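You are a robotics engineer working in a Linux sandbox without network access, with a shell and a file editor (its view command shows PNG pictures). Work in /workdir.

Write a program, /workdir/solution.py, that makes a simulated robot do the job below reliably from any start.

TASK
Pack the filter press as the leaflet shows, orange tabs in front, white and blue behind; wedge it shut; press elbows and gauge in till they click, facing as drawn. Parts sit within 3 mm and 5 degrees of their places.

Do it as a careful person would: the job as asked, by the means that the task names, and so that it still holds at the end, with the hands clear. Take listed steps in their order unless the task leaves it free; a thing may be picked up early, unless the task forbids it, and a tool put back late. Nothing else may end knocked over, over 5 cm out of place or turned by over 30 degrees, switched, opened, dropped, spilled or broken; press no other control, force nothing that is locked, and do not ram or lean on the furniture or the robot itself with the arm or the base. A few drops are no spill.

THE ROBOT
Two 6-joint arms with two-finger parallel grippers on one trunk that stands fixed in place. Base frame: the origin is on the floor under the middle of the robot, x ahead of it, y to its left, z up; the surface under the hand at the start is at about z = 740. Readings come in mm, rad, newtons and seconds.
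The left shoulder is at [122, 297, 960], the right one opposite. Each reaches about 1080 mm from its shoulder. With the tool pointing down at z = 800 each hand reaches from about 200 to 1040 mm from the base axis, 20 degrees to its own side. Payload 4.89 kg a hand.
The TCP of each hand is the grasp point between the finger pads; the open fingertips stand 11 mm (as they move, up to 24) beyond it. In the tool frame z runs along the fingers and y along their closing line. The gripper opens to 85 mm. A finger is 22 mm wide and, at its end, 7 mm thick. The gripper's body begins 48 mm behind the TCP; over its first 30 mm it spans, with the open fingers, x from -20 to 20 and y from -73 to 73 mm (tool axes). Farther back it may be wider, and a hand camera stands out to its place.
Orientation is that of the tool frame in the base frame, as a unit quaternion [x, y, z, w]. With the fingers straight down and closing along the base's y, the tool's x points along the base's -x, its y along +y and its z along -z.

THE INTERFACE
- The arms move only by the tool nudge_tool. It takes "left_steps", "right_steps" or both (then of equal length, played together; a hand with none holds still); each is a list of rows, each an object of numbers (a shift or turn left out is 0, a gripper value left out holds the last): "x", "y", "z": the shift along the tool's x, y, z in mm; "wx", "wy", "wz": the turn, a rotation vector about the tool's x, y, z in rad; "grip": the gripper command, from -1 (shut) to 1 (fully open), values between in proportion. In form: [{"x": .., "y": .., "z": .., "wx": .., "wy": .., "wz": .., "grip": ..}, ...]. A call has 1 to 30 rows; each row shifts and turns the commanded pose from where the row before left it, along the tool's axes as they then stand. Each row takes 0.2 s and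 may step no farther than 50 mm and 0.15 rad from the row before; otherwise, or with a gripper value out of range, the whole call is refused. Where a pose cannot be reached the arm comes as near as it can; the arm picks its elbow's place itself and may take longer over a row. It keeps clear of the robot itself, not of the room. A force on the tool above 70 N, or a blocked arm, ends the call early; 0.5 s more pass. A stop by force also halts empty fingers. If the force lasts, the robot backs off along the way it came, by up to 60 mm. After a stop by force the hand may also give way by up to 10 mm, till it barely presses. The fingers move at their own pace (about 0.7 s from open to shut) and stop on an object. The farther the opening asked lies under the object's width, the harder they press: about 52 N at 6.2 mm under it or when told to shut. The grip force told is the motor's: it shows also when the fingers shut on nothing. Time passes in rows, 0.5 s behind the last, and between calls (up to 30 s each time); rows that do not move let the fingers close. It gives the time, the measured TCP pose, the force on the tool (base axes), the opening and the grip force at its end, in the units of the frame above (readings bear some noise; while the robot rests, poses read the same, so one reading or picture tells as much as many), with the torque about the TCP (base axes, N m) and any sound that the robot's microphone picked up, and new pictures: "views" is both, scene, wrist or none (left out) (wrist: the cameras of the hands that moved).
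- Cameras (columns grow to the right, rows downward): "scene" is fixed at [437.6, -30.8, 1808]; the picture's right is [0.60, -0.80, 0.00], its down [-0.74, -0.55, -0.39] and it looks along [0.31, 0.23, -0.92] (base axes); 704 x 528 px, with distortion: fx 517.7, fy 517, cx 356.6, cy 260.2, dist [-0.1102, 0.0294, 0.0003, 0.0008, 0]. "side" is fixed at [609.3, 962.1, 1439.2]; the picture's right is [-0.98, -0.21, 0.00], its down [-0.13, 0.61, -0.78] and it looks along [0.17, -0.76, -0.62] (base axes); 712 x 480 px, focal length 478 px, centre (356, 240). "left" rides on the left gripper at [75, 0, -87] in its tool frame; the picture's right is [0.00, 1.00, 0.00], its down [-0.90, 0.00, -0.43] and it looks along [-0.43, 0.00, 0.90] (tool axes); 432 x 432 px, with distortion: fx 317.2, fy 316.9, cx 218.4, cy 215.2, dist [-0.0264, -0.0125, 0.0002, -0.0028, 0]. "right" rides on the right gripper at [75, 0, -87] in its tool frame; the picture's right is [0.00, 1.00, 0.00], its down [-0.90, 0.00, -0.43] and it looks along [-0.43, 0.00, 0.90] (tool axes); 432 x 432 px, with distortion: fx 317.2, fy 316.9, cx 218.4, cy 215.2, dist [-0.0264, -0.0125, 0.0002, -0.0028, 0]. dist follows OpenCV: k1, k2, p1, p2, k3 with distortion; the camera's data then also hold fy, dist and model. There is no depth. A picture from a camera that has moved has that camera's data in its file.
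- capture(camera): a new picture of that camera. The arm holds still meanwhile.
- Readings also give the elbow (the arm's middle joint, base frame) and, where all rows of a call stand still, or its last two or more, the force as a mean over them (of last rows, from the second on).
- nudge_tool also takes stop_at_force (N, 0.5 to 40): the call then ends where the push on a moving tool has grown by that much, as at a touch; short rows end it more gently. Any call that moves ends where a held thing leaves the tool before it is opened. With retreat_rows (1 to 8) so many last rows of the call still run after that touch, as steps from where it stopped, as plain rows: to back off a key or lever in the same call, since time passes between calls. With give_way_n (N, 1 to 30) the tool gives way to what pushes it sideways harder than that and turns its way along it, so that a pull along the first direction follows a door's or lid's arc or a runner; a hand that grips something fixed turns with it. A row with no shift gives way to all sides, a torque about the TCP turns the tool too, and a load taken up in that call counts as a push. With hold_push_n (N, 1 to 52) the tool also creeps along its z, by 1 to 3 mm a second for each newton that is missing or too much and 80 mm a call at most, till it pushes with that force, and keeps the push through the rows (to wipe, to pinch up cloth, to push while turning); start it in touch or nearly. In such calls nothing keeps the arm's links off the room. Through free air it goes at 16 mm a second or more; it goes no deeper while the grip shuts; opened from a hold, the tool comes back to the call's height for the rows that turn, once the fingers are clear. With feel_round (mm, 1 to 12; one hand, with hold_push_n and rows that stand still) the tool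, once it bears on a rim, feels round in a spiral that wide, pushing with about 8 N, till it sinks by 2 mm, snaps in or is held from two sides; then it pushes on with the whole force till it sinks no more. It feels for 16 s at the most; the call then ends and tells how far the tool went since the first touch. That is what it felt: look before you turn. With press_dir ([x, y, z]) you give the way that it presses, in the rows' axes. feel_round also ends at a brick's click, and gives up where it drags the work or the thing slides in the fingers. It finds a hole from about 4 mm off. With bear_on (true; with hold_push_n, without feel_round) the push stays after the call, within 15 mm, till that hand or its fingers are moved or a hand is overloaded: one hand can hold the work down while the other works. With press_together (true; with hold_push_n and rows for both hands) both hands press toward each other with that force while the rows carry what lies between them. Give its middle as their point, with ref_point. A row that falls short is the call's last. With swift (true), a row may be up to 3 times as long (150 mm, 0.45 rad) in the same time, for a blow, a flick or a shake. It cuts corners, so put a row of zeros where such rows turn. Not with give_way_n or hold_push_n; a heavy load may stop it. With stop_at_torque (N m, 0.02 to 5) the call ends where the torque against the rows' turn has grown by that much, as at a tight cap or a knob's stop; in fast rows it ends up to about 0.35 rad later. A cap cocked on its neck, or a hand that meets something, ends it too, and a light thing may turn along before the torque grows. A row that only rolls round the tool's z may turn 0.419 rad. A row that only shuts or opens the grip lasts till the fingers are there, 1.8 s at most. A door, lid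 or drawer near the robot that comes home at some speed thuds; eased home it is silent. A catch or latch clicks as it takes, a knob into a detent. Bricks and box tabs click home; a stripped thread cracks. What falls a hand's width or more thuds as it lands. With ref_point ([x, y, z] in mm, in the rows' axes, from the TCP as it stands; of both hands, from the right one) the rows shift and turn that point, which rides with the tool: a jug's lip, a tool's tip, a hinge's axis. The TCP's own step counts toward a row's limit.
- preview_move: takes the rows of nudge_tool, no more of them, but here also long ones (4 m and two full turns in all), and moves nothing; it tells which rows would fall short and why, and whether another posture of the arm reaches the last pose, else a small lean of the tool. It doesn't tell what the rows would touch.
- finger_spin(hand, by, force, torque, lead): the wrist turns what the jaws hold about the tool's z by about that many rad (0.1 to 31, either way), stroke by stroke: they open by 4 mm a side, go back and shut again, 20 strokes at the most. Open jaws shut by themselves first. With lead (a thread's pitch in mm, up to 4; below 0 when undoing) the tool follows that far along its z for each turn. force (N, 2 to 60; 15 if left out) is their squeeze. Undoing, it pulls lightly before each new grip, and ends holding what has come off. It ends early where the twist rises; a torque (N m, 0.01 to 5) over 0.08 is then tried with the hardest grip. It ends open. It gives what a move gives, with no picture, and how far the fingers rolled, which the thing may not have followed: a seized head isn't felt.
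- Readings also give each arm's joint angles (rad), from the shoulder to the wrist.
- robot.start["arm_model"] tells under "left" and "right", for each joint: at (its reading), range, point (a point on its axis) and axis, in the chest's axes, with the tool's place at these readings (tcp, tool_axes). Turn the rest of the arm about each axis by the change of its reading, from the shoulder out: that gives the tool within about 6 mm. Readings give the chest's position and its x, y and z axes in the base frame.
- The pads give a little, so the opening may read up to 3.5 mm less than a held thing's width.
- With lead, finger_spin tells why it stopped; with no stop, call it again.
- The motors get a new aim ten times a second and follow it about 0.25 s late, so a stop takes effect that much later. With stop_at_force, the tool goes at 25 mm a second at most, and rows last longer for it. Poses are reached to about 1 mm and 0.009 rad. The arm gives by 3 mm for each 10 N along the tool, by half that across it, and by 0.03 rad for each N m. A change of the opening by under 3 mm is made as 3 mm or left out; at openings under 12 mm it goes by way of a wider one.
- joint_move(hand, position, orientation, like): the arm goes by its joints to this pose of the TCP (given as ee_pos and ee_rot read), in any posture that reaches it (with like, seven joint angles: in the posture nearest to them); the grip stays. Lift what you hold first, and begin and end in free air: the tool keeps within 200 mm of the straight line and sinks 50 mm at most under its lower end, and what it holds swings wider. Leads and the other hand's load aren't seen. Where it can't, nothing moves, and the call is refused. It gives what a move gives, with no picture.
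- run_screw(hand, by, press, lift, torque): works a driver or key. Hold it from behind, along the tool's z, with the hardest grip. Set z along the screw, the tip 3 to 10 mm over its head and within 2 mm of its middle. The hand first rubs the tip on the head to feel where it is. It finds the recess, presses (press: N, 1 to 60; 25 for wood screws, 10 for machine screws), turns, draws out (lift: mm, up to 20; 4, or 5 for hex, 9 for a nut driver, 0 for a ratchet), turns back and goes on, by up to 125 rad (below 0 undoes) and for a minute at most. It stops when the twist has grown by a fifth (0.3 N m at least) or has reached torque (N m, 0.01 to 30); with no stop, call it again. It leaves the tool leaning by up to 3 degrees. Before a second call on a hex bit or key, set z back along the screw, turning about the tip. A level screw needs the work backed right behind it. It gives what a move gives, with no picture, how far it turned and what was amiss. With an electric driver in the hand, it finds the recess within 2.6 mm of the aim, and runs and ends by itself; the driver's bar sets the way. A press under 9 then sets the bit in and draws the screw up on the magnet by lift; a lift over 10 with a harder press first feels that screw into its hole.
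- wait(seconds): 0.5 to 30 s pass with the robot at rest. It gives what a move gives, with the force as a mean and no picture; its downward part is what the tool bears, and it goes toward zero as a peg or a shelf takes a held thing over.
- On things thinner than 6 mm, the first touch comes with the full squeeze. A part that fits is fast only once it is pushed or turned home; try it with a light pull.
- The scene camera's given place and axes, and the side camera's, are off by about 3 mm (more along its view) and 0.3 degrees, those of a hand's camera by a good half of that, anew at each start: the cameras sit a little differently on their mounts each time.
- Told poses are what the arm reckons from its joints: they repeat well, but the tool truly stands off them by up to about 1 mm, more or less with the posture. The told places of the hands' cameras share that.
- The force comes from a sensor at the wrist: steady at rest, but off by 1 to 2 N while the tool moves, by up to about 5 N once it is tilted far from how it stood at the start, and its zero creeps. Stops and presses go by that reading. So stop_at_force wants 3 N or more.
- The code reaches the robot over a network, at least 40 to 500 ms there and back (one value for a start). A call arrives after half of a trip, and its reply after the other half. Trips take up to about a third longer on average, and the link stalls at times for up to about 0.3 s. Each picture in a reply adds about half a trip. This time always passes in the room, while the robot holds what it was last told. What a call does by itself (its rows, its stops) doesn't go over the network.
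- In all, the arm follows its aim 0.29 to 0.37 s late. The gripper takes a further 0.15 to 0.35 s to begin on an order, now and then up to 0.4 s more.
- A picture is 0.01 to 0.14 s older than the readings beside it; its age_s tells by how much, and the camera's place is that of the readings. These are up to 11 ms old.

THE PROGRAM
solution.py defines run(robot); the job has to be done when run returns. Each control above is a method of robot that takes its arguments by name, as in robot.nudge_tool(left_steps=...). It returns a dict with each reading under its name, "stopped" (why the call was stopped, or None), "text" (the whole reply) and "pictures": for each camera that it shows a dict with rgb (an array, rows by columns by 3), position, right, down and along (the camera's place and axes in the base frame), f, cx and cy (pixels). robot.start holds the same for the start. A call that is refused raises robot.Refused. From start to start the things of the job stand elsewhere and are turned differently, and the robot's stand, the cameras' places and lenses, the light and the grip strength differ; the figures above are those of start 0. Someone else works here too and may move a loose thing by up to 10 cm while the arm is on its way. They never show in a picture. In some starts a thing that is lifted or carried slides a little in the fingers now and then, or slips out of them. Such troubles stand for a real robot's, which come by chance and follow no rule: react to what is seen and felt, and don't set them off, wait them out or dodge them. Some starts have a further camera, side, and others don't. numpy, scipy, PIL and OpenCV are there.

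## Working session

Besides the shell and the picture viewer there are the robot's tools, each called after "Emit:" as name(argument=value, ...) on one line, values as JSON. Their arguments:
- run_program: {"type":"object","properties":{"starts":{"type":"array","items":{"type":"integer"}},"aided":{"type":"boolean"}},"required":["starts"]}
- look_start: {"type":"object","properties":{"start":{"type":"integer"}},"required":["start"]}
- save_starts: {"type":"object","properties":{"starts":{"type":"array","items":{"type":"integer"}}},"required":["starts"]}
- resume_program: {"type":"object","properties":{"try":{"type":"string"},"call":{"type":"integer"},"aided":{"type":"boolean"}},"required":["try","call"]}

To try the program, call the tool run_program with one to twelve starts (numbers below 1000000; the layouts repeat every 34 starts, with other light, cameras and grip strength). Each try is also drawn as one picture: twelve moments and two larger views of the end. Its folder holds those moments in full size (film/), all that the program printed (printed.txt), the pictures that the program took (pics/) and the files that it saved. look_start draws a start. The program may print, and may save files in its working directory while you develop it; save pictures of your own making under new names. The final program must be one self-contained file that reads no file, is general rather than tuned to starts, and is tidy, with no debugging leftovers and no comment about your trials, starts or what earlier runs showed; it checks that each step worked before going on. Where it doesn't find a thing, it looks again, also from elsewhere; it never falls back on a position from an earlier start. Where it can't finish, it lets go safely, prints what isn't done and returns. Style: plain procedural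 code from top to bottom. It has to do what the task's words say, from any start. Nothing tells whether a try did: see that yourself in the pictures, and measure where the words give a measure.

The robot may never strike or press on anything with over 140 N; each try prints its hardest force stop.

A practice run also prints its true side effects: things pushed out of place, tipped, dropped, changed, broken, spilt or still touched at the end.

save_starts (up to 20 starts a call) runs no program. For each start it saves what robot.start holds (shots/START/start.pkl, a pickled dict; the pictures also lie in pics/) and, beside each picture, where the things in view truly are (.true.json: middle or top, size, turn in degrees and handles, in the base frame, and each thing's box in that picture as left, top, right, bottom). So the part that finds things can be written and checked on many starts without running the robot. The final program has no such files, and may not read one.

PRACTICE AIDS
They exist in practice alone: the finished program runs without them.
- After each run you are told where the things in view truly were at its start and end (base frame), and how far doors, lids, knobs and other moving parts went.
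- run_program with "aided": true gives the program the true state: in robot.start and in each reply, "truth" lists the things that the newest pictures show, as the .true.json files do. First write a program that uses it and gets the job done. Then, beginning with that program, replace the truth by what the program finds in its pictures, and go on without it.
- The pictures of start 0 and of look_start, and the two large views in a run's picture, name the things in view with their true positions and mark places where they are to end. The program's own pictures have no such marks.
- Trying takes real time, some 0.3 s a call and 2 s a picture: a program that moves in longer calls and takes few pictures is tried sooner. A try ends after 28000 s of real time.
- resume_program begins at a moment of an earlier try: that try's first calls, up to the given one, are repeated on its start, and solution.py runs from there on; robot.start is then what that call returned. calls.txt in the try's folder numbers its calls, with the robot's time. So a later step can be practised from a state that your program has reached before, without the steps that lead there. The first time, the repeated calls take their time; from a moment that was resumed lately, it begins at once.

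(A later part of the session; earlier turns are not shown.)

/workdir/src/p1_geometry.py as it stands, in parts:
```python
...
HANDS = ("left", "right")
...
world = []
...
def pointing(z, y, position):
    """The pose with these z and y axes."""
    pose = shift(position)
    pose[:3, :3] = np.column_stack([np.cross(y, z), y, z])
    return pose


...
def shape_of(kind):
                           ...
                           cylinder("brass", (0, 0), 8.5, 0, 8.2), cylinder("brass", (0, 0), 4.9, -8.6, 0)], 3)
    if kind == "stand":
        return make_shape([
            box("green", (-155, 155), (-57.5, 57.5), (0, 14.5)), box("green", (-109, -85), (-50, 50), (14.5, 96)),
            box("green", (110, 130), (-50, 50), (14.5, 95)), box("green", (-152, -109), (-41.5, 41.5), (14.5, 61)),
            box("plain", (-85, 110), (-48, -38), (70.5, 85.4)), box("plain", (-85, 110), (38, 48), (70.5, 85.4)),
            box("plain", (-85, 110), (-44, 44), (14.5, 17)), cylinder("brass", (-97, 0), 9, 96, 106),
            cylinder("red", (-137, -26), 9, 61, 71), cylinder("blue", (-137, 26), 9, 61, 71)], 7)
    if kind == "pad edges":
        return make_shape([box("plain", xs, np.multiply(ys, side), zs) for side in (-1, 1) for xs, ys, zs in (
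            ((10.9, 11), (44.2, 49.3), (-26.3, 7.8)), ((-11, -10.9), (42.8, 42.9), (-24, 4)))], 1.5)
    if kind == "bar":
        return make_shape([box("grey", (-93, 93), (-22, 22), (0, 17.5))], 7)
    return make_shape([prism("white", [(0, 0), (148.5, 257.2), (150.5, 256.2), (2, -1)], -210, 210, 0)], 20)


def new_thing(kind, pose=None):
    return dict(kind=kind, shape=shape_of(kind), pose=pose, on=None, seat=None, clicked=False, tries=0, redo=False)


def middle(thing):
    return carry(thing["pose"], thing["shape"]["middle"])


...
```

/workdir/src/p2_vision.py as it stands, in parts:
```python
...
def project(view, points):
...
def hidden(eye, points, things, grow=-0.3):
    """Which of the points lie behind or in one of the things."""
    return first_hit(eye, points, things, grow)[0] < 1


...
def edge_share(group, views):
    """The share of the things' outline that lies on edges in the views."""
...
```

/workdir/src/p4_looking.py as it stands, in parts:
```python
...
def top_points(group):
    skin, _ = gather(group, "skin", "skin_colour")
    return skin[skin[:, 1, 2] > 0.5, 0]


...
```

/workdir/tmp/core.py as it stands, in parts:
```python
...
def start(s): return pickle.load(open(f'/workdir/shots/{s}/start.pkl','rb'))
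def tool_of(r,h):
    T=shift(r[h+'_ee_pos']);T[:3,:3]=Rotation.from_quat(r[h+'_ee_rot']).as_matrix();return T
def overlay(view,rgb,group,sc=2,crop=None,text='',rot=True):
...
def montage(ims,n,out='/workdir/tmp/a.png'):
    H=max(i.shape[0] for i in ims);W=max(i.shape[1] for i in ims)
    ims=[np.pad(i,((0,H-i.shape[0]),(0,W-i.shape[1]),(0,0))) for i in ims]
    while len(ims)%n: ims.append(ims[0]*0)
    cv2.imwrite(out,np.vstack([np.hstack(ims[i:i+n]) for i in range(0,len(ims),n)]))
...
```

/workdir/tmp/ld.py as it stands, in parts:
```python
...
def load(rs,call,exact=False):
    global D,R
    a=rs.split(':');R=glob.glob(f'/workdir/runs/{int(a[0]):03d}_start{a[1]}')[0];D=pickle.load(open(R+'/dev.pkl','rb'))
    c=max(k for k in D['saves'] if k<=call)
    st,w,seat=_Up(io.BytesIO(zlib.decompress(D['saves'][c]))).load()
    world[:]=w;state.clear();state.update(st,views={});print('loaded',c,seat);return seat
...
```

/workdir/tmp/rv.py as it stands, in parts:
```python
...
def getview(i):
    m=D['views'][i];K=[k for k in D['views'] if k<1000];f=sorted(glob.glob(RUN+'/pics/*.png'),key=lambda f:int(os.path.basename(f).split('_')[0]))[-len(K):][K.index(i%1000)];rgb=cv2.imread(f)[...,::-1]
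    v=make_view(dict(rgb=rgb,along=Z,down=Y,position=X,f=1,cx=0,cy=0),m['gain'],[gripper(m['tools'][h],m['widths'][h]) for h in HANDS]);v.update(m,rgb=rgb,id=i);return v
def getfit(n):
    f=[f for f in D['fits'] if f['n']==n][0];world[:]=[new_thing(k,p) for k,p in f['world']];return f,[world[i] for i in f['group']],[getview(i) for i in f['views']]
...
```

```bash
cd /workdir; cat src/p6_handling.py src/p9_main.py
```

```text
# ---------------------------------------------------------------- handling

def seat_pose(part, offset=(0, 0, 0)):
    return state["stand"]["pose"] @ shift(np.add(part["seat"], offset))


def misfit(part):
    """Distance and angle between a part and its seat."""
    return apart(part["pose"], seat_pose(part), part["shape"]["middle"])


def is_within(part, distance, degrees):
    return part["pose"] is not None and np.all(np.less(misfit(part), (distance, degrees)))


def tool_for(hand, pose):
    """Where the tool is when the part in it has this pose."""
    return pose @ inv(state["held"][hand][1])


def grasp_now(hand):
    return dict(state["grasp"][hand], pose=inv(state["held"][hand][1]))


def can_seat(hand, part):
    return state["grasp"][hand]["seats"] and can_place(hand, part, seat_pose(part), grasp_now(hand), -1 if part["kind"] in PLATES else -3)


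def measure(hand, views):
    """See how the part sits in the fingers: it may have slid, swung between the pads or rolled."""
    part = state["held"][hand][0]
    before, axes = part["pose"], state["tool"][hand] @ shift((0, 0, 20)) @ turn(X, 90)
    flat = part["kind"] in PLATES or part["kind"] == "gauge" and state["grasp"][hand]["seats"]
    freedom = (3, 3, 0.6, 1, 1, 5) if flat else (3, 3, 0.8, 4, 4, 6)
    rolls = swings(before, (0,) if flat else range(-24, 25, 12))
    motions = [swing @ roll for swing in swings(axes, range(-24, 25, 8)) for roll in rolls]
    if track([part], views, freedom, 10, axes, motions) < SURE:
        part["pose"] = before
        views = more_views(part, views, len(views) + 1)
        score, fitted = track([part], views, freedom, 16, axes, motions), part["pose"]
        if score > SURE or rummage(part, views, carry(before, part["shape"]["middle"]), 25) < score + 0.05:
            part["pose"] = fitted
        if agreement([part], views) < SURE - 0.1:
            part["pose"] = before
            raise Trouble(f"the {part['kind']} is not made out in the {hand} hand")
    hold(hand, part)


def recheck(part, view):
    """Correct the pose of a resting part, and of the things around it."""
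    refresh(view)
    before = part["pose"]
    if part["kind"] not in PLATES or not part["on"]:
        score = track([part], [view], LYING, 10, None, swings(shift(middle(part)), (0, -15, 15)))
    elif part["on"] is state["stand"]:
        score = track([part], [view], HANGING, 10, hanging_axes(part))
    else:
        score = track_plate(part, [view])
    if score < SURE - 0.1:
        part["pose"] = before
        if part["on"] and not state["stocked"]:
            raise Mishap(f"the {part['kind']} is not made out where it was")
        lose(part, "is not where it was")


def approach(hand, part, grasp):
    """Bring the open hand up to a part and look at it. Returns whether it is still as the grasp was planned for."""
    park(OTHER[hand])
    try:
        travel(hand, part["pose"] @ grasp["pose"] @ BACK, grasp["opening"])
    except NoWay:
        grasp["cost"] += 2
        raise
    before = part["pose"]
    recheck(part, photograph(hand))
    distance, degrees = apart(before, part["pose"], part["shape"]["middle"])
    return distance < 7 and degrees < 10 and has_room(hand, part, part["pose"], grasp, 0)


def close_on(hand, part, grasp):
    """Go in from close by, shut the fingers and feel whether the part is between them."""
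    tool = part["pose"] @ grasp["pose"]
    slide(hand, tool @ shift((0, 0, -50)))
    if slide(hand, tool, 7) and apart(tool, state["tool"][hand])[0] > 3:
        problem = "met something on its way to"
    else:
        set_width(hand, 0)
        if abs(state["width"][hand] - grasp["width"]) < 3:
            state["grasp"][hand] = grasp
            hold(hand, part)
            return
        problem = "missed"
        set_width(hand, grasp["opening"])
    slide(hand, tool @ BACK)
    grasp["cost"] += 1
    raise Trouble(f"the {hand} hand {problem} the {part['kind']}")


def let_go(hand):
    state["held"][hand] = None
    set_width(hand, state["grasp"][hand]["opening"])
    slide(hand, state["aim"][hand] @ BACK, 15)


def take(hand, part, grasp):
    """Pick a part up."""
    if not approach(hand, part, grasp):
        return
    close_on(hand, part, grasp)
    below, plugged = state["aim"][hand], part["clicked"]
    part.update(on=None, clicked=False)
    if slide(hand, shift(Z * rise_of(part["kind"])) @ below, 40 if plugged else 15):
        slide(hand, below, 8)
        let_go(hand)
        grasp["cost"] += 1
        part["clicked"] = part["kind"] not in PLATES and is_within(part, 5, 180)
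        lose(part, "does not come loose")
    if part["kind"] not in PLATES:
        measure(hand, [photograph(hand)])


def hand_over(hand, part, takers):
    """Pass the part to the other hand, in the first of these grasps that works. Returns whether there is a way to."""
    other = OTHER[hand]
    meetings = ((meeting_pose(hand, part, grasp_now(hand), grasp), grasp) for _, grasp in itertools.islice(takers, 3))
    pose, grasp = next((meeting for meeting in meetings if meeting[0] is not None), (None, None))
    if pose is None:
        return False
    travel(hand, tool_for(hand, pose))
    travel(other, part["pose"] @ grasp["pose"] @ BACK, grasp["opening"])
    measure(hand, [photograph(hand), photograph(other)])
    if hands_fit(grasp_now(hand), grasp, 0.3) and apart(part["pose"] @ grasp["pose"] @ BACK, state["aim"][other])[0] < 30:
        close_on(other, part, grasp)
        let_go(hand)
        measure(other, [photograph(hand), photograph(other)])
    return True


def regrasp(hand, part):
    """Work toward a grasp that seats the part: through the other hand, or by way of a resting place."""
    giver, goal = grasp_now(hand), seat_pose(part)
    if hand_over(hand, part, taking_grasps(giver, seating_grasps(OTHER[hand], part, goal), (2.5, 1))):
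        return
    rest = best_rest(hand, part, [giver], goal, 0.5)
    if rest is None:
        holds = ranked((grasp["cost"], grasp) for grasp in grasps_of(part["kind"]) if not grasp["seats"])
        seating = seating_grasps(hand, part, goal)
        relays = (option for option in taking_grasps(giver, holds) if any(taking_grasps(option[1], seating)))
        if hand_over(hand, part, relays):
            return
        rest = next(resting_places(hand, part, [giver], 0.5), None)
        if rest is None and hand_over(hand, part, taking_grasps(giver, holds, (2.5, 1))):
            return
    put_down(hand, part, rest)


def lower(hand, pose, force):
    """Let the held part down to a pose. If it meets something on the way, lift it again."""
    above, part = state["aim"][hand], state["held"][hand][0]
    if slide(hand, tool_for(hand, pose), force) and part["pose"][2, 3] > pose[2, 3] + 4.5:
        slide(hand, above)
        raise Mishap(f"the {part['kind']} met something on its way down")


def hover(hand, part, base, place):
    """Bring the part to a place in the frame of a thing, and correct that by what the cameras see of both.

    A fitting hides its stem from the camera of its own hand, so the other hand looks from the side.
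    """
    park(OTHER[hand])
    for _ in range(3):
        travel(hand, tool_for(hand, base["pose"] @ place))
        views = [photograph(hand)]
        refresh(views[0])
        if part["kind"] not in PLATES and base is state["stand"]:
            views += [aligned(view) for view in more_views(part, views, 2)[1:]]
        measure(hand, views)
        goal = tool_for(hand, base["pose"] @ place)
        distance, degrees = apart(goal, state["aim"][hand])
        if distance < 12 and degrees < 5:
            other = gripper(state["tool"][OTHER[hand]], 85)
            if clearance(hand, [goal, shift(Z * -50) @ goal], 35, [other], None, other["pose"]).min() < 8:
                park(OTHER[hand])
            slide(hand, goal)
            return
    raise Trouble(f"the {part['kind']} does not sit still in the {hand} hand")


def put_down(hand, part, rest):
    """Put the part in a resting place: in a rack or on bare table."""
    if rest is None:
        raise NoWay(f"there is no place to put the {part['kind']} down")
    rack, pose, _ = rest
    base = rack or dict(pose=np.eye(4))
    place = inv(base["pose"]) @ pose
    hover(hand, part, base, shift(Z * rise_of(part["kind"])) @ place)
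    lower(hand, base["pose"] @ shift(Z * 0.5) @ place, 6)
    let_go(hand)
    part.update(pose=base["pose"] @ place, on=rack)


def hang(hand, plate):
    """Let a plate down onto the rails a little behind the pack and slide it up; the wedge goes straight in."""
    stand, wedge = state["stand"], plate["kind"] == "wedge"
    lag = max([0] + [carry(inv(seat_pose(one)), middle(one))[0] for one in with_riders(stand)[1:] if one["kind"] in PLATES])
    gap = 0 if wedge else 5 + lag * (lag > 2)
    hover(hand, plate, stand, shift(np.add(plate["seat"], (gap, 0, rise_of(plate["kind"])))))
    if not can_seat(hand, plate):
        return
    if wedge:
        lower(hand, seat_pose(plate, (0, 0, -2)), 25)
    else:
        lower(hand, seat_pose(plate, (gap, 0, 0.5)), 8)
        slide(hand, shift(stand["pose"][:3, 0] * -(gap + 1.5)) @ state["aim"][hand], 12, 1.5)
    let_go(hand)
    plate.update(pose=seat_pose(plate), on=stand)
    for one in with_riders(stand)[1:]:
        if gap > 5 and one["kind"] in PLATES:
            one["pose"] = seat_pose(one)


def push_down(hand, *forces, **options):
    """Bear straight down with these forces, one after the other."""
    for force in forces:
        down = list(map(float, -state["aim"][hand][2, :3]))
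        send(hand, [state["aim"][hand]] * 12, hold_push_n=force, press_dir=down, **options)


def press_in(hand, part):
    """Feel a fitting into its socket and press until it clicks; let go only if it stands in the socket."""
    hover(hand, part, state["stand"], shift(np.add(part["seat"], (0, 0, 25))))
    if not can_seat(hand, part):
        return
    above, clicks, goal = state["aim"][hand], state["clicks"], seat_pose(part)
    slide(hand, tool_for(hand, goal), 6, 2)
    push_down(hand, 10)
    if part["pose"][2, 3] > goal[2, 3] + 4.5:
        push_down(hand, 52, feel_round=4)
    if state["clicks"] == clicks and part["pose"][2, 3] < goal[2, 3] + 4.5:
        push_down(hand, 52, 2)
    part["clicked"] = state["clicks"] > clicks
    if not part["clicked"]:
        carried, part["pose"] = state["held"][hand], goal
        hold(hand, part)
        views = [aligned(view) for view in more_views(part, [photograph(hand)], 2)]
        if track([part], views, PLUGGED, 2, None, swings(goal, (0, -10, 10))) < SURE or not is_within(part, 6, 15):
            state["held"][hand] = carried
            slide(hand, above, 40)
            raise Trouble(f"the {part['kind']} did not go into its socket")
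    let_go(hand)
    part.update(pose=goal, on=state["stand"])


def check(part):
    """Measure a part in the stand from close by. Returns whether it is seen there."""
    plate, before, points = part["kind"] in PLATES, part["pose"], top_points([part])
    views = []
    for hand in HANDS:
        view = dict(state["lens"][hand], pose=state["tool"][hand] @ state["lens"][hand]["pose"], hands=[])
        if norm(view["pose"][:3, 3] - middle(part)) < 330 and in_sight(view, points, [part]).mean() > 0.3:
            views.append(photograph(hand))
    for count in (1, 2) if plate else (2, 3):
        part["pose"] = before
        views = more_views(part, views, count)
        if not views:
            return False
        refresh(views[0])
        before = part["pose"]
        seen = [views[0], *map(aligned, views[1:])]
        if plate:
            score = track([part], seen, HANGING, 10, hanging_axes(part))
        else:
            score = track([part], seen, PLUGGED, 3, None, swings(before, range(-30, 31, 10)))
        if score > SURE and is_within(part, 2, 2.5):
            break
    if score < SURE - 0.1:
        part["pose"] = before
    return score >= SURE - 0.1


def adjust(part):
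    """Set a part right that is in the stand but not quite home: shift a plate, or press a fitting with the fingertips."""
    options = [(cost, hand, grasp) for hand in HANDS for cost, grasp in seating_grasps(hand, part, part["pose"])[:1]]
    if not options:
        raise NoWay(f"no hand gets at the {part['kind']} in the stand")
    _, hand, grasp = ranked(options)[0]
    if not approach(hand, part, grasp):
        return
    if part["kind"] in PLATES:
        close_on(hand, part, grasp)
        slide(hand, tool_for(hand, seat_pose(part, (0, 0, -2 if part["kind"] == "wedge" else 0.3))), 15, 1)
        let_go(hand)
    else:
        tool = part["pose"] @ grasp["pose"]
        tool[:3, 3] = carry(part["pose"], Z * part["shape"]["high"][2]) - tool[:3, 2] * fingertip(0)
        above, clicks = shift(Z * 20) @ tool, state["clicks"]
        send(hand, steps(state["aim"][hand], above) + [above] * 5, 0)
        slide(hand, shift(Z * -6) @ tool, 6, 2)
        push_down(hand, 52, 2)
        slide(hand, above)
        part["clicked"] = state["clicks"] > clicks
    part["pose"] = seat_pose(part)


# ---------------------------------------------------------------- the job

def start_up(robot):
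    world.clear()
    state.update(robot=robot, table=TABLE, top=None, clicks=0, stocked=False, detours=0, tool={}, width={}, gains={}, grasp={},
                 held=dict.fromkeys(HANDS), parked=dict.fromkeys(HANDS, False),
                 arms={hand: read_arm(robot.start, hand) for hand in HANDS},
                 lens={hand: dict(score=-1) for hand in HANDS})
    note(robot.start)
    state["aim"] = dict(state["tool"])
    for hand in HANDS:
        calibrate(hand, robot.start["pictures"][hand])


def survey():
    """Find all that the job needs, and all that is in its way."""
    kinds = ("stand", "leaflet", "full frame rack", "full plate rack", "bar", "red elbow", "blue elbow", "gauge")
    things = [new_thing(kind) for kind in kinds]
    world.extend(things)
    state["stand"] = things[0]
    find(things)
    for thing in things:
        if thing["pose"] is None and size_of(thing) < 100:
            find_part(thing)
        elif thing["pose"] is None and thing["kind"] not in ("bar", "leaflet"):
            raise Trouble(f"the {thing['kind']} is not found")


def part_for(seat):
    return next((thing for thing in world if thing["seat"] == seat), None)


def is_home(part, strict):
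    """Whether a part sits in its seat; strictly, with room for the error of measuring."""
    if part["kind"] in PLATES:
        return not holder(part) and (is_within(part, 2.3, 2.7) if strict else is_within(part, 3, 5))
    return part["clicked"] and is_within(part, 4, 4 if strict else 5)


def advance(kind, seat):
    """Take the next step that brings a part of this kind to its seat. Returns whether it is there."""
    part, goal = part_for(seat), state["stand"]["pose"] @ shift(seat)
    hand = part and holder(part)
    if hand and can_seat(hand, part):
        (hang if kind in PLATES else press_in)(hand, part)
    elif hand:
        regrasp(hand, part)
    elif part and not part["redo"] and is_within(part, 8, 35):
        part["on"] = state["stand"]
        if not check(part):
            lose(part, "is not in its seat")
        if is_home(part, part["tries"] < 2):
            return True
        part["tries"] += 1
        part["redo"] = part["clicked"] or part["tries"] % 4 == 0
        if not part["redo"] and is_within(part, 8, 35):
            adjust(part)
    else:
        parts = [part] if part else [thing for thing in others() if thing["kind"] == kind and not thing["seat"]]
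        pick = pick_to_seat(parts, goal) or pick_to_rest(parts, goal)
        if not pick:
            raise Mishap(f"the {kind} cannot be picked up")
        pick[1].update(seat=seat, redo=False)
        take(*pick)
    return False


def install(kind, seat):
    """Bring a part of this kind to its seat, and put up with what goes wrong on the way."""
    state["stocked"], state["detours"], upset = False, 0, False
    for _ in range(24):
        lost = [thing for thing in world if thing["pose"] is None and "last" in thing]
        for part in lost:
            find_part(part)
        try:
            if upset:
                upset, state["stocked"] = False, True
                take_stock()
            if advance(kind, seat):
                return
        except Trouble as trouble:
            print(f"Trying again: {trouble}.")
            upset = isinstance(trouble, Mishap)
            if isinstance(trouble, NoWay):
                state["detours"] += 1
                with contextlib.suppress(Trouble):
                    park_free_hands()
    raise Trouble(f"the {kind} does not get to its place")


def final_check():
    """Measure all parts once more, and set right what the later steps have shifted."""
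    for _, seat in SEATS:
        part = part_for(seat)
        with contextlib.suppress(Trouble):
            if check(part) and not is_home(part, False) and not part["clicked"] and is_within(part, 8, 35):
                adjust(part)
                check(part)


def free_hands():
    """Put down what a hand still holds, and move both arms clear."""
    for hand in HANDS:
        try:
            if state["held"][hand]:
                part = state["held"][hand][0]
                put_down(hand, part, next(resting_places(hand, part, [grasp_now(hand)], 0.5), None))
        except Trouble:
            with contextlib.suppress(Trouble):
                slide(hand, shift(Z * (state["table"] - state["aim"][hand][2, 3])) @ state["aim"][hand], 5)
                if state["held"][hand]:
                    let_go(hand)
    with contextlib.suppress(Trouble):
        park_free_hands()


def run(robot):
    start_up(robot)
    try:
        survey()
        for kind, seat in SEATS:
            install(kind, seat)
        final_check()
    except Trouble as trouble:
        print(f"Giving up: {trouble}.")
    undone = [f"{kind} (part {number})" for number, (kind, seat) in enumerate(SEATS, 1)
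              if not (part_for(seat) and is_home(part_for(seat), False))]
    free_hands()
    print("Not in place: " + ", ".join(undone) + "." if undone else "The press is packed, wedged and fitted.")
```

```bash
cd /workdir; cat runs/014_start9/printed.txt | head -40; sed -n 1,14p runs/014_start9/log.txt | cut -c1-220; sed -n 120,150p runs/014_start9/log.txt | cut -c1-220; cat tmp/rv.py; ls shots | head -50
```

```text
Trying again: the white plate is not made out where it was.
Trying again: the white plate is not where it was.
Trying again: the white plate cannot be picked up.
Trying again: the white plate cannot be picked up.
Trying again: the white plate cannot be picked up.
Trying again: the white plate cannot be picked up.
Trying again: the white plate cannot be picked up.
Trying again: the white plate cannot be picked up.
Trying again: the white plate cannot be picked up.
Trying again: the white plate cannot be picked up.
Trying again: the white plate cannot be picked up.
Trying again: the white plate cannot be picked up.
Trying again: the white plate cannot be picked up.
Trying again: the white plate cannot be picked up.
Trying again: the white plate cannot be picked up.
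Trying again: the white plate cannot be picked up.
Trying again: the white plate cannot be picked up.
Trying again: the white plate cannot be picked up.
Trying again: the white plate cannot be picked up.
Trying again: the white plate cannot be picked up.
Trying again: the white plate cannot be picked up.
Trying again: the white plate cannot be picked up.
Trying again: the white plate cannot be picked up.
Trying again: the white plate cannot be picked up.
Giving up: the white plate does not get to its place.
Not in place: white plate (part 1), orange frame (part 2), blue plate (part 3), orange frame (part 4), white plate (part 5), orange frame (part 6), blue plate (part 7), orange frame (part 8), white plate (part 9), orange frame (part 10), blue plate (part 11), follower (part 12), wedge (part 13), red elbow (part 14), blue elbow (part 15), gauge (part 16).
w460.2/166.2
[  0     0s    1c] find [stand,leaflet,full frame rack]
[  1     4s    1c]   > left 13  [278.4, 680.1, 1109.4] F [0.0, 0.3, 0.0] w 85.3
[  2     8s    1c]   > right 16  [278.9, -680.3, 1109.4] F [0.2, -0.2, -0.4] w 85.3
[  3     8s    1c]  photo scene
[  3     8s    2c]  #1 seek stand [v3] 0.75  -> [754.9, 95.9, 740.0] yaw -84.5 z [-0.0, -0.0, 1.0]
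[  3     8s    3c]  #2 seek leaflet [v3] 0.83  -> [985.7, 59.6, 740.0] yaw -74.8 z [0.0, 0.0, 1.0]
[  3     8s    3c]  #3 seek full frame rack [v3] 0.78  -> [743.1, 401.0, 740.0] yaw 96.4 z [-0.0, -0.0, 1.0]
[  3     8s    4c]  #4 seek full plate rack [v3] 0.74  -> [796.6, -267.6, 740.0] yaw 99.7 z [0.0, 0.0, 1.0]
[  3     8s    4c]  #5 seek bar [v3] 0.82  -> [641.2, 352.2, 740.0] yaw 90.3 z [-0.0, -0.0, 1.0]
[  3     8s    4c]  #6 seek red elbow [v3] 0.84  -> [849.9, 298.6, 748.4] yaw 74.1 z [0.96, -0.27, -0.0]
[  3     8s    5c]  #7 seek blue elbow [v3] 0.65  -> [594.9, 106.5, 748.4] yaw 71.8 z [0.95, -0.31, 0.0]
[  3     8s    5c]  #8 seek gauge [v3] 0.79  -> [792.0, 599.8, 748.6] yaw 75.3 z [0.97, -0.25, -0.0]
[  3     8s    5c]  inspect stand
[  3     8s    5c]   look pts 306.94 [stand]
[ 26    67s   11c]     > left 23  [759.7, 582.2, 856.2] F [-0.2, 0.6, 0.8] w 85.3
[ 27    67s   11c]    photo left
[ 27    67s   11c]   #67 seek gauge [v27] 0.9 moved [-5.5, 0.0, -1.8] [-0.3, 0.7, 0.1] -> [788.8, 594.8, 748.5] yaw 76.0 z [0.97, -0.24, 0.0]
[ 27    67s   11c]   look pts 205.34 [gauge] [v27]
[ 28    72s   11c]     > left 19  [752.9, 591.7, 854.5] F [-0.6, 1.2, 1.6] w 85.3
[ 29    72s   11c]    photo left
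[ 29    72s   11c]   #68 agreement gauge [v27,v29] 0.78 [788.8, 594.2, 748.3] yaw 76.1 z [0.97, -0.24, 0.01]
[ 29    72s   11c]   = True
[ 29    72s   11c] install white plate [-78.0,0,0]
[ 29    72s   11c]  pick_to_seat [white plate,white plate,white plate] [743.1, 168.8, 739.9] yaw -85.0 z [0.0, -0.0, 1.0]
[ 29    72s   13c]   = [right,white plate,grasp(w18 o31 c0.3)]
[ 29    72s   13c]  take right white plate grasp(w18 o31 c0.3)
[ 30    77s   13c]    > left 15  [278.5, 680.2, 1109.6] F [-0.5, 0.3, -0.2] w 85.3
[ 31    82s   13c]    > right 20  [765.9, -245.7, 920.7] F [-0.6, -2.4, -1.5] w 31.2
[ 32    82s   13c]   photo right
[ 32    82s   13c]   #69 track white plate [v32] 0.0 moved [0.0, 0.0, 0.0] [0.0, 0.0, -0.0] -> [790.4, -272.3, 739.8] yaw 99.5 z [-0.0, -0.01, 1.0]
[ 32    82s   13c]   #70 track white plate [v32] 0.0 moved [0.0, 0.0, 0.0] [-0.0, -0.0, -0.0] -> [790.4, -272.3, 739.8] yaw -80.5 z [-0.0, -0.01, 1.0]
[ 32    82s   13c]   !! the white plate is not made out where it was
[ 32    82s   13c]  take_stock
[ 32    82s   13c]   look pts 306.94 [stand]
[ 33    87s   13c]     > left 19  [690.0, 116.1, 1003.8] F [-1.0, 0.7, 0.7] w 85.3
[ 34    87s   13c]    photo left
[ 34    87s   13c]   look pts 279.61 [frame rack,orange frame,orange frame]
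[ 35    90s   14c]     > left 10  [675.3, 395.0, 979.5] F [-0.2, 0.2, 0.7] w 85.3
[ 36    90s   14c]    photo left
[ 36    90s   14c]   look pts 292.51 [plate rack,wedge,blue plate]
[ 37    96s   14c]     > right 19  [279.0, -680.6, 1109.7] F [-0.3, 0.0, 0.3] w 31.2
[ 38   100s   14c]     > left 18  [745.9, -228.8, 992.1] F [-0.9, 0.5, 0.6] w 85.3
[ 39   100s   15c]    photo left
[ 39   100s   15c]   look pts 247.93 [bar]
[ 40   105s   15c]     > left 16  [698.4, 343.9, 902.2] F [0.3, -0.1, -0.8] w 85.3
# rv.py RUN n1 n2 ... : overlays of logged fits ; vN shows a plain view
exec(open('/workdir/tmp/core.py').read())
def load(run):
    global RUN,D
    a=str(run).split(':');RUN=glob.glob(f'/workdir/runs/{int(a[0]):03d}_start{a[1] if len(a)>1 else "*"}')[0];D=pickle.load(open(RUN+'/dev.pkl','rb'));return D
def getview(i):
    m=D['views'][i];K=[k for k in D['views'] if k<1000];f=sorted(glob.glob(RUN+'/pics/*.png'),key=lambda f:int(os.path.basename(f).split('_')[0]))[-len(K):][K.index(i%1000)];rgb=cv2.imread(f)[...,::-1]
    v=make_view(dict(rgb=rgb,along=Z,down=Y,position=X,f=1,cx=0,cy=0),m['gain'],[gripper(m['tools'][h],m['widths'][h]) for h in HANDS]);v.update(m,rgb=rgb,id=i);return v
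def getfit(n):
    f=[f for f in D['fits'] if f['n']==n][0];world[:]=[new_thing(k,p) for k,p in f['world']];return f,[world[i] for i in f['group']],[getview(i) for i in f['views']]
if __name__=='__main__' and sys.argv[0].endswith('rv.py'):
    load(sys.argv[1]);ims=[]
    for a in sys.argv[2:]:
        if a[0]=='v':
            v=getview(int(a[1:]));im=np.ascontiguousarray(v['rgb'][...,::-1]);im=np.ascontiguousarray(im[::-1,::-1]) if len(im)==432 else im;ims.append(cv2.putText(im,a,(4,14),0,.5,(0,255,255),1));continue
        f,g,vs=getfit(int(a.rstrip('w')));small=g[0]['kind'] in('gauge','red elbow','blue elbow') and a[-1]!='w'
        for v in vs: ims.append(overlay(v,v['rgb'],g,2 if small else 1,216 if small else None,f"#{a} v{v['id']} {f['tag']} {f['score'] and round(f['score'],2)}"))
    montage(ims,min(len(ims),4 if len(ims)!=6 else 3))
0
1
10
11
12
13
14
15
16
17
18
19
2
20
21
22
23
24
25
26
27
28
29
3
30
31
32
33
4
5
6
7
8
9
```

```bash
cd /workdir; python3 tmp/rv.py 14:9 2 v3
```

```text
(no output)
```

View /workdir/tmp/a.png

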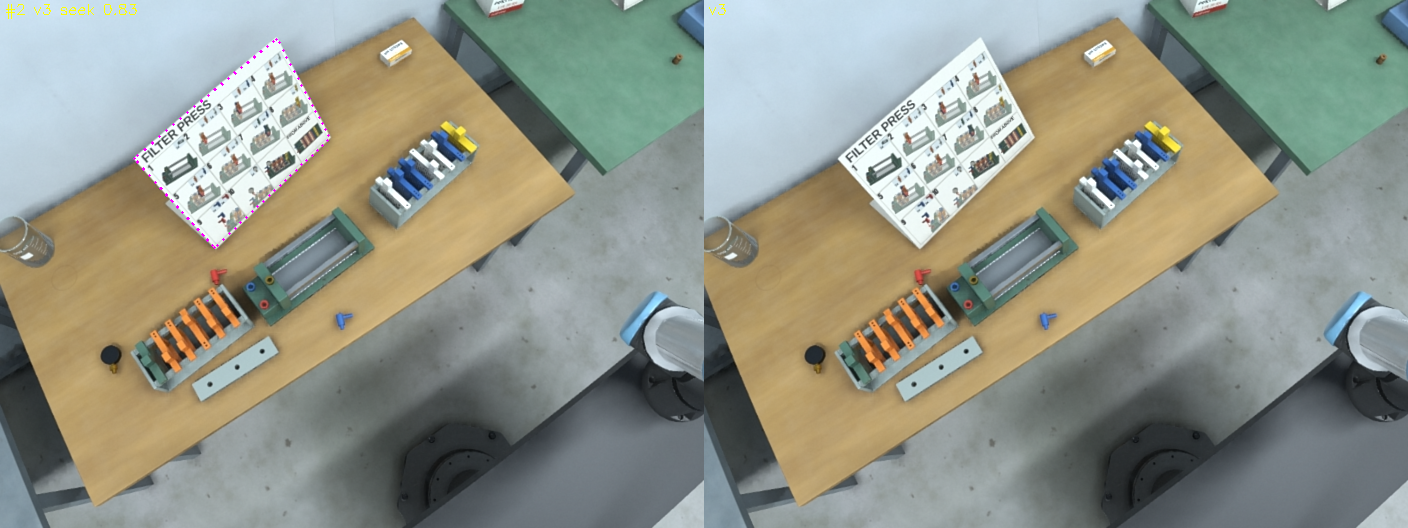

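```bash
cd /workdir; cat > /tmp/q.py <<'E'
exec(open('/workdir/tmp/ld.py').read()); load('14:9',32)
for t in world: print(t['kind'], None if t['pose'] is None else (t['pose'][:3,3], round(np.degrees(np.arctan2(t['pose'][1,0],t['pose'][0,0])),1), middle(t)))
E
python3 /tmp/q.py; cat tmp/core.py; ls tmp
```

```text
loaded 29 (-78.0, 0, 0)
stand (array([749.91,  91.08, 739.89]), np.float64(-85.0), array([749.92,  91.07, 792.89]))
leaflet (array([985.71,  59.59, 740.02]), np.float64(-74.8), array([1058.34,   79.28,  868.11]))
frame rack (array([737.46, 395.07, 739.98]), np.float64(95.7), array([737.49, 395.07, 782.48]))
plate rack (array([ 790.76, -272.8 ,  739.95]), np.float64(99.6), array([ 790.75, -272.79,  782.45]))
bar (array([638.94, 348.3 , 739.98]), np.float64(90.0), array([638.94, 348.3 , 748.73]))
red elbow (array([845.03, 293.65, 748.18]), np.float64(75.0), array([851.04, 281.09, 746.7 ]))
blue elbow (array([590.4 , 102.18, 748.43]), np.float64(69.1), array([595.07,  89.07, 746.91]))
gauge (array([788.82, 594.18, 748.32]), np.float64(76.1), array([812.08, 588.44, 748.6 ]))
orange frame (array([746.61, 298.62, 739.68]), np.float64(-84.3), array([746.56, 299.96, 811.67]))
orange frame (array([742.65, 337.61, 739.69]), np.float64(-84.5), array([742.71, 338.07, 811.68]))
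orange frame (array([738.53, 375.28, 739.6 ]), np.float64(95.6), array([738.68, 375.83, 811.59]))
orange frame (array([735.23, 413.49, 739.6 ]), np.float64(-84.4), array([735.05, 413.68, 811.6 ]))
orange frame (array([731.08, 451.98, 739.58]), np.float64(-84.4), array([731.24, 451.69, 811.58]))
follower (array([727.59, 489.06, 739.44]), np.float64(-84.3), array([727.56, 489.31, 811.44]))
wedge (array([ 811.11, -391.62,  740.07]), np.float64(-80.4), array([ 809.78, -385.97,  812.34]))
blue plate (array([ 803.63, -349.14,  739.83]), np.float64(-80.6), array([ 803.15, -347.53,  811.81]))
white plate (array([ 796.46, -310.44,  739.79]), np.float64(-80.4), array([ 796.26, -310.01,  811.79]))
white plate (array([ 790.42, -272.25,  739.83]), np.float64(99.5), array([ 790.41, -272.64,  811.83]))
blue plate (array([ 784.33, -233.67,  739.8 ]), np.float64(-80.4), array([ 784.26, -235.04,  811.79]))
blue plate (array([ 777.64, -196.03,  739.62]), np.float64(-80.3), array([ 777.88, -197.74,  811.6 ]))
white plate (array([ 771.91, -161.65,  739.64]), np.float64(-80.7), array([ 771.61, -161.63,  811.63]))
import glob,pickle,json,os,time,sys
for _f in sorted(glob.glob('/workdir/src/p[0-9]_*.py')): exec(compile(open(_f).read(),_f,'exec'))
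np.set_printoptions(precision=2,suppress=True,linewidth=160)
def start(s): return pickle.load(open(f'/workdir/shots/{s}/start.pkl','rb'))
def tool_of(r,h):
    T=shift(r[h+'_ee_pos']);T[:3,:3]=Rotation.from_quat(r[h+'_ee_rot']).as_matrix();return T
def overlay(view,rgb,group,sc=2,crop=None,text='',rot=True):
    im=np.ascontiguousarray(rgb[...,::-1]);uv=project(view,visible_edges(view,group)[0])
    if crop:
        c=project(view,middle(group[0])[None])[0]
        o=np.clip(c-crop/2,0,np.array(im.shape[1::-1])-crop).astype(int);im=im[o[1]:o[1]+crop,o[0]:o[0]+crop];uv=uv-o
    im=cv2.resize(im,None,fx=sc,fy=sc,interpolation=cv2.INTER_CUBIC)
    for u in uv: cv2.circle(im,tuple(int(a) for a in np.round((u+.5)*sc-.5)),1,(255,0,255),-1)
    if rot and rgb.shape[0]==432: im=np.ascontiguousarray(im[::-1,::-1])
    return cv2.putText(im,text,(4,14),0,.5,(0,255,255),1)
def montage(ims,n,out='/workdir/tmp/a.png'):
    H=max(i.shape[0] for i in ims);W=max(i.shape[1] for i in ims)
    ims=[np.pad(i,((0,H-i.shape[0]),(0,W-i.shape[1]),(0,0))) for i in ims]
    while len(ims)%n: ims.append(ims[0]*0)
    cv2.imwrite(out,np.vstack([np.hstack(ims[i:i+n]) for i in range(0,len(ims),n)]))
def yaw_of(T): return np.degrees(np.arctan2(T[1,0],T[0,0]))
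def truth(s):
    th={}
    for c in ['scene','side','left','right']:
        f=f'/workdir/shots/{s}/pics/000_{c}.true.json'
        if os.path.exists(f):
            for t in json.load(open(f))['things']: th[(t['name'],tuple(t['centre']))]=t
    return list(th.values())
D.npy
a.png
all0.png
all1.png
all2.png
b.png
build.sh
c.png
cam.py
core.py
dev_fit.py
dev_leaf.py
dev_log.py
dev_survey.py
ed.py
exp_hand.py
exp_pack.py
fit.py
g1.py
kin.py
ld.py
leafcmp.py
lg.sh
lib.py
m1.png
m1.py
m2.py
m3.py
mkresume.py
mont.py
moved.py
o1.txt
o2.txt
old.py
plan_draw.py
q1.py
q2.py
q3.py
r1.py
rv.py
show.py
slides.py
src_011
src_013
summ.py
sv0.pkl
sv1.pkl
sv10.pkl
sv11.pkl
sv12.pkl
sv13.pkl
sv14.pkl
sv15.pkl
sv16.pkl
sv17.pkl
sv18.pkl
sv19.pkl
sv2.pkl
sv20.pkl
sv21.pkl
sv22.pkl
sv23.pkl
sv24.pkl
sv25.pkl
sv26.pkl
sv27.pkl
sv28.pkl
sv29.pkl
sv3.pkl
sv30.pkl
sv31.pkl
sv32.pkl
sv33.pkl
sv4.pkl
sv5.pkl
sv6.pkl
sv7.pkl
sv8.pkl
sv9.pkl
t1.py
t2.py
t3.py
t4.py
t5.py
t6.py
t7.py
t8.py
w0.pkl
w1.pkl
w10.pkl
w11.pkl
w12.pkl
w13.pkl
w14.pkl
w15.pkl
w16.pkl
w17.pkl
w18.pkl
w19.pkl
w2.pkl
w20.pkl
w21.pkl
w22.pkl
w23.pkl
w24.pkl
w25.pkl
w26.pkl
w27.pkl
w28.pkl
w29.pkl
w3.pkl
w30.pkl
w31.pkl
w32.pkl
w33.pkl
w4.pkl
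w5.pkl
w6.pkl
w7.pkl
w8.pkl
w9.pkl
```

```bash
cd /workdir; cat > /tmp/q.py <<'E'
exec(open('/workdir/tmp/rv.py').read().split("if __name__")[0]); load('14:9')
f,g,vs=getfit(69);v=vs[0]
print(g[0]['kind'],g[0]['pose'][:3,3]); print(v['pose'],v['focal'],v['centre'],v['dist'],v['size'])
pts=top_points(g);print(project(v,pts)[:5])
eye=v['pose'][:3,3]
for t in world+v['hands']:
    h=hidden(eye,pts,[t]).mean()
    if h>0:print(t['kind'],h)
print(v['tools'],v['widths'])
for k in D['views']:
    m=D['views'][k]
    if k<40 and m['size'][0]==432:
        for h in HANDS:
            L=inv(m['tools'][h])@m['pose']
            if norm(L[:3,3])<200: print(k,h,L[:3,3],L[:3,2])
E
python3 /tmp/q.py
```

```text
white plate [ 790.42 -272.25  739.83]
[[   0.99    0.12    0.12  748.44]
 [   0.17   -0.7    -0.7  -141.97]
 [  -0.      0.71   -0.71  980.41]
 [   0.      0.      0.      1.  ]] [317.2 316.9] (218.4, 215.2) [-0.03 -0.01  0.   -0.    0.  ] [432 432]
[[326.46 209.53]
 [318.81 209.49]
 [311.14 209.45]
 [303.46 209.41]
 [295.77 209.37]]
gripper 1.0
{'left': array([[   0.76,   -0.64,    0.  ,  278.5 ],
       [  -0.64,   -0.76,   -0.  ,  680.1 ],
       [   0.  ,   -0.  ,   -1.  , 1109.7 ],
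       [   0.  ,    0.  ,    0.  ,    1.  ]]), 'right': array([[  -0.16,    0.99,    0.06,  765.9 ],
       [   0.93,    0.17,   -0.33, -245.7 ],
       [  -0.34,   -0.  ,   -0.94,  920.7 ],
       [   0.  ,    0.  ,    0.  ,    1.  ]])} {'left': 85, 'right': 31}
5 left [ 72.16  -1.45 -83.62] [-0.43 -0.    0.9 ]
7 left [ 72.16  -1.45 -83.62] [-0.43 -0.    0.9 ]
9 left [ 72.16  -1.45 -83.62] [-0.43 -0.    0.9 ]
11 left [ 72.16  -1.45 -83.62] [-0.43 -0.    0.9 ]
13 right [ 78.9    0.35 -89.14] [-0.43 -0.    0.9 ]
15 right [ 78.95   0.26 -91.64] [-0.43 -0.    0.9 ]
17 left [ 72.16  -1.45 -83.62] [-0.43 -0.    0.9 ]
19 left [ 72.16  -1.45 -83.62] [-0.43 -0.    0.9 ]
21 left [ 72.16  -1.45 -83.62] [-0.43 -0.    0.9 ]
23 left [ 72.16  -1.45 -83.62] [-0.43 -0.    0.9 ]
25 left [ 72.16  -1.45 -83.62] [-0.43 -0.    0.9 ]
27 left [ 72.16  -1.45 -83.62] [-0.43 -0.    0.9 ]
29 left [ 72.16  -1.45 -83.62] [-0.43 -0.    0.9 ]
32 right [ 78.95   0.26 -91.64] [-0.43 -0.    0.9 ]
34 left [ 72.16  -1.45 -83.62] [-0.43 -0.    0.9 ]
36 left [ 72.16  -1.45 -83.62] [-0.43 -0.    0.9 ]
39 left [ 72.16  -1.45 -83.62] [-0.43 -0.    0.9 ]
```

```bash
cd /workdir; cat > /tmp/q.py <<'E'
exec(open('/workdir/tmp/rv.py').read().split("if __name__")[0]); load('14:9')
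s=start(9)
for h in HANDS:
    p=s['pictures'][h];print(h,(inv(tool_of(s,h))@pointing(p['along'],p['down'],p['position']))[:3,3])
ims=[]
for k in (13,15,5):
    v=getview(k);h='right' if k>10 else 'left'
    v['hands']=[];world[:]=[]
    pads=new_thing('pad edges',v['tools'][h])
    print(edge_share([pads],[v]))
    im=overlay(v,v['rgb'],[pads],3,None,f'v{k}')
    raw=cv2.resize(np.ascontiguousarray(v['rgb'][::-1,::-1,::-1]),None,fx=3,fy=3,interpolation=cv2.INTER_CUBIC)
    ims+= [im[200:750,:450],raw[200:750,:450],im[200:750,-450:],raw[200:750,-450:]]
montage(ims,4)
E
python3 /tmp/q.py
```

```text
left [ 75.1  -0.2 -87.6]
right [ 73.6   0.7 -87. ]
0.8817843994509961
0.9747193847375316
0.9815123294526646
```

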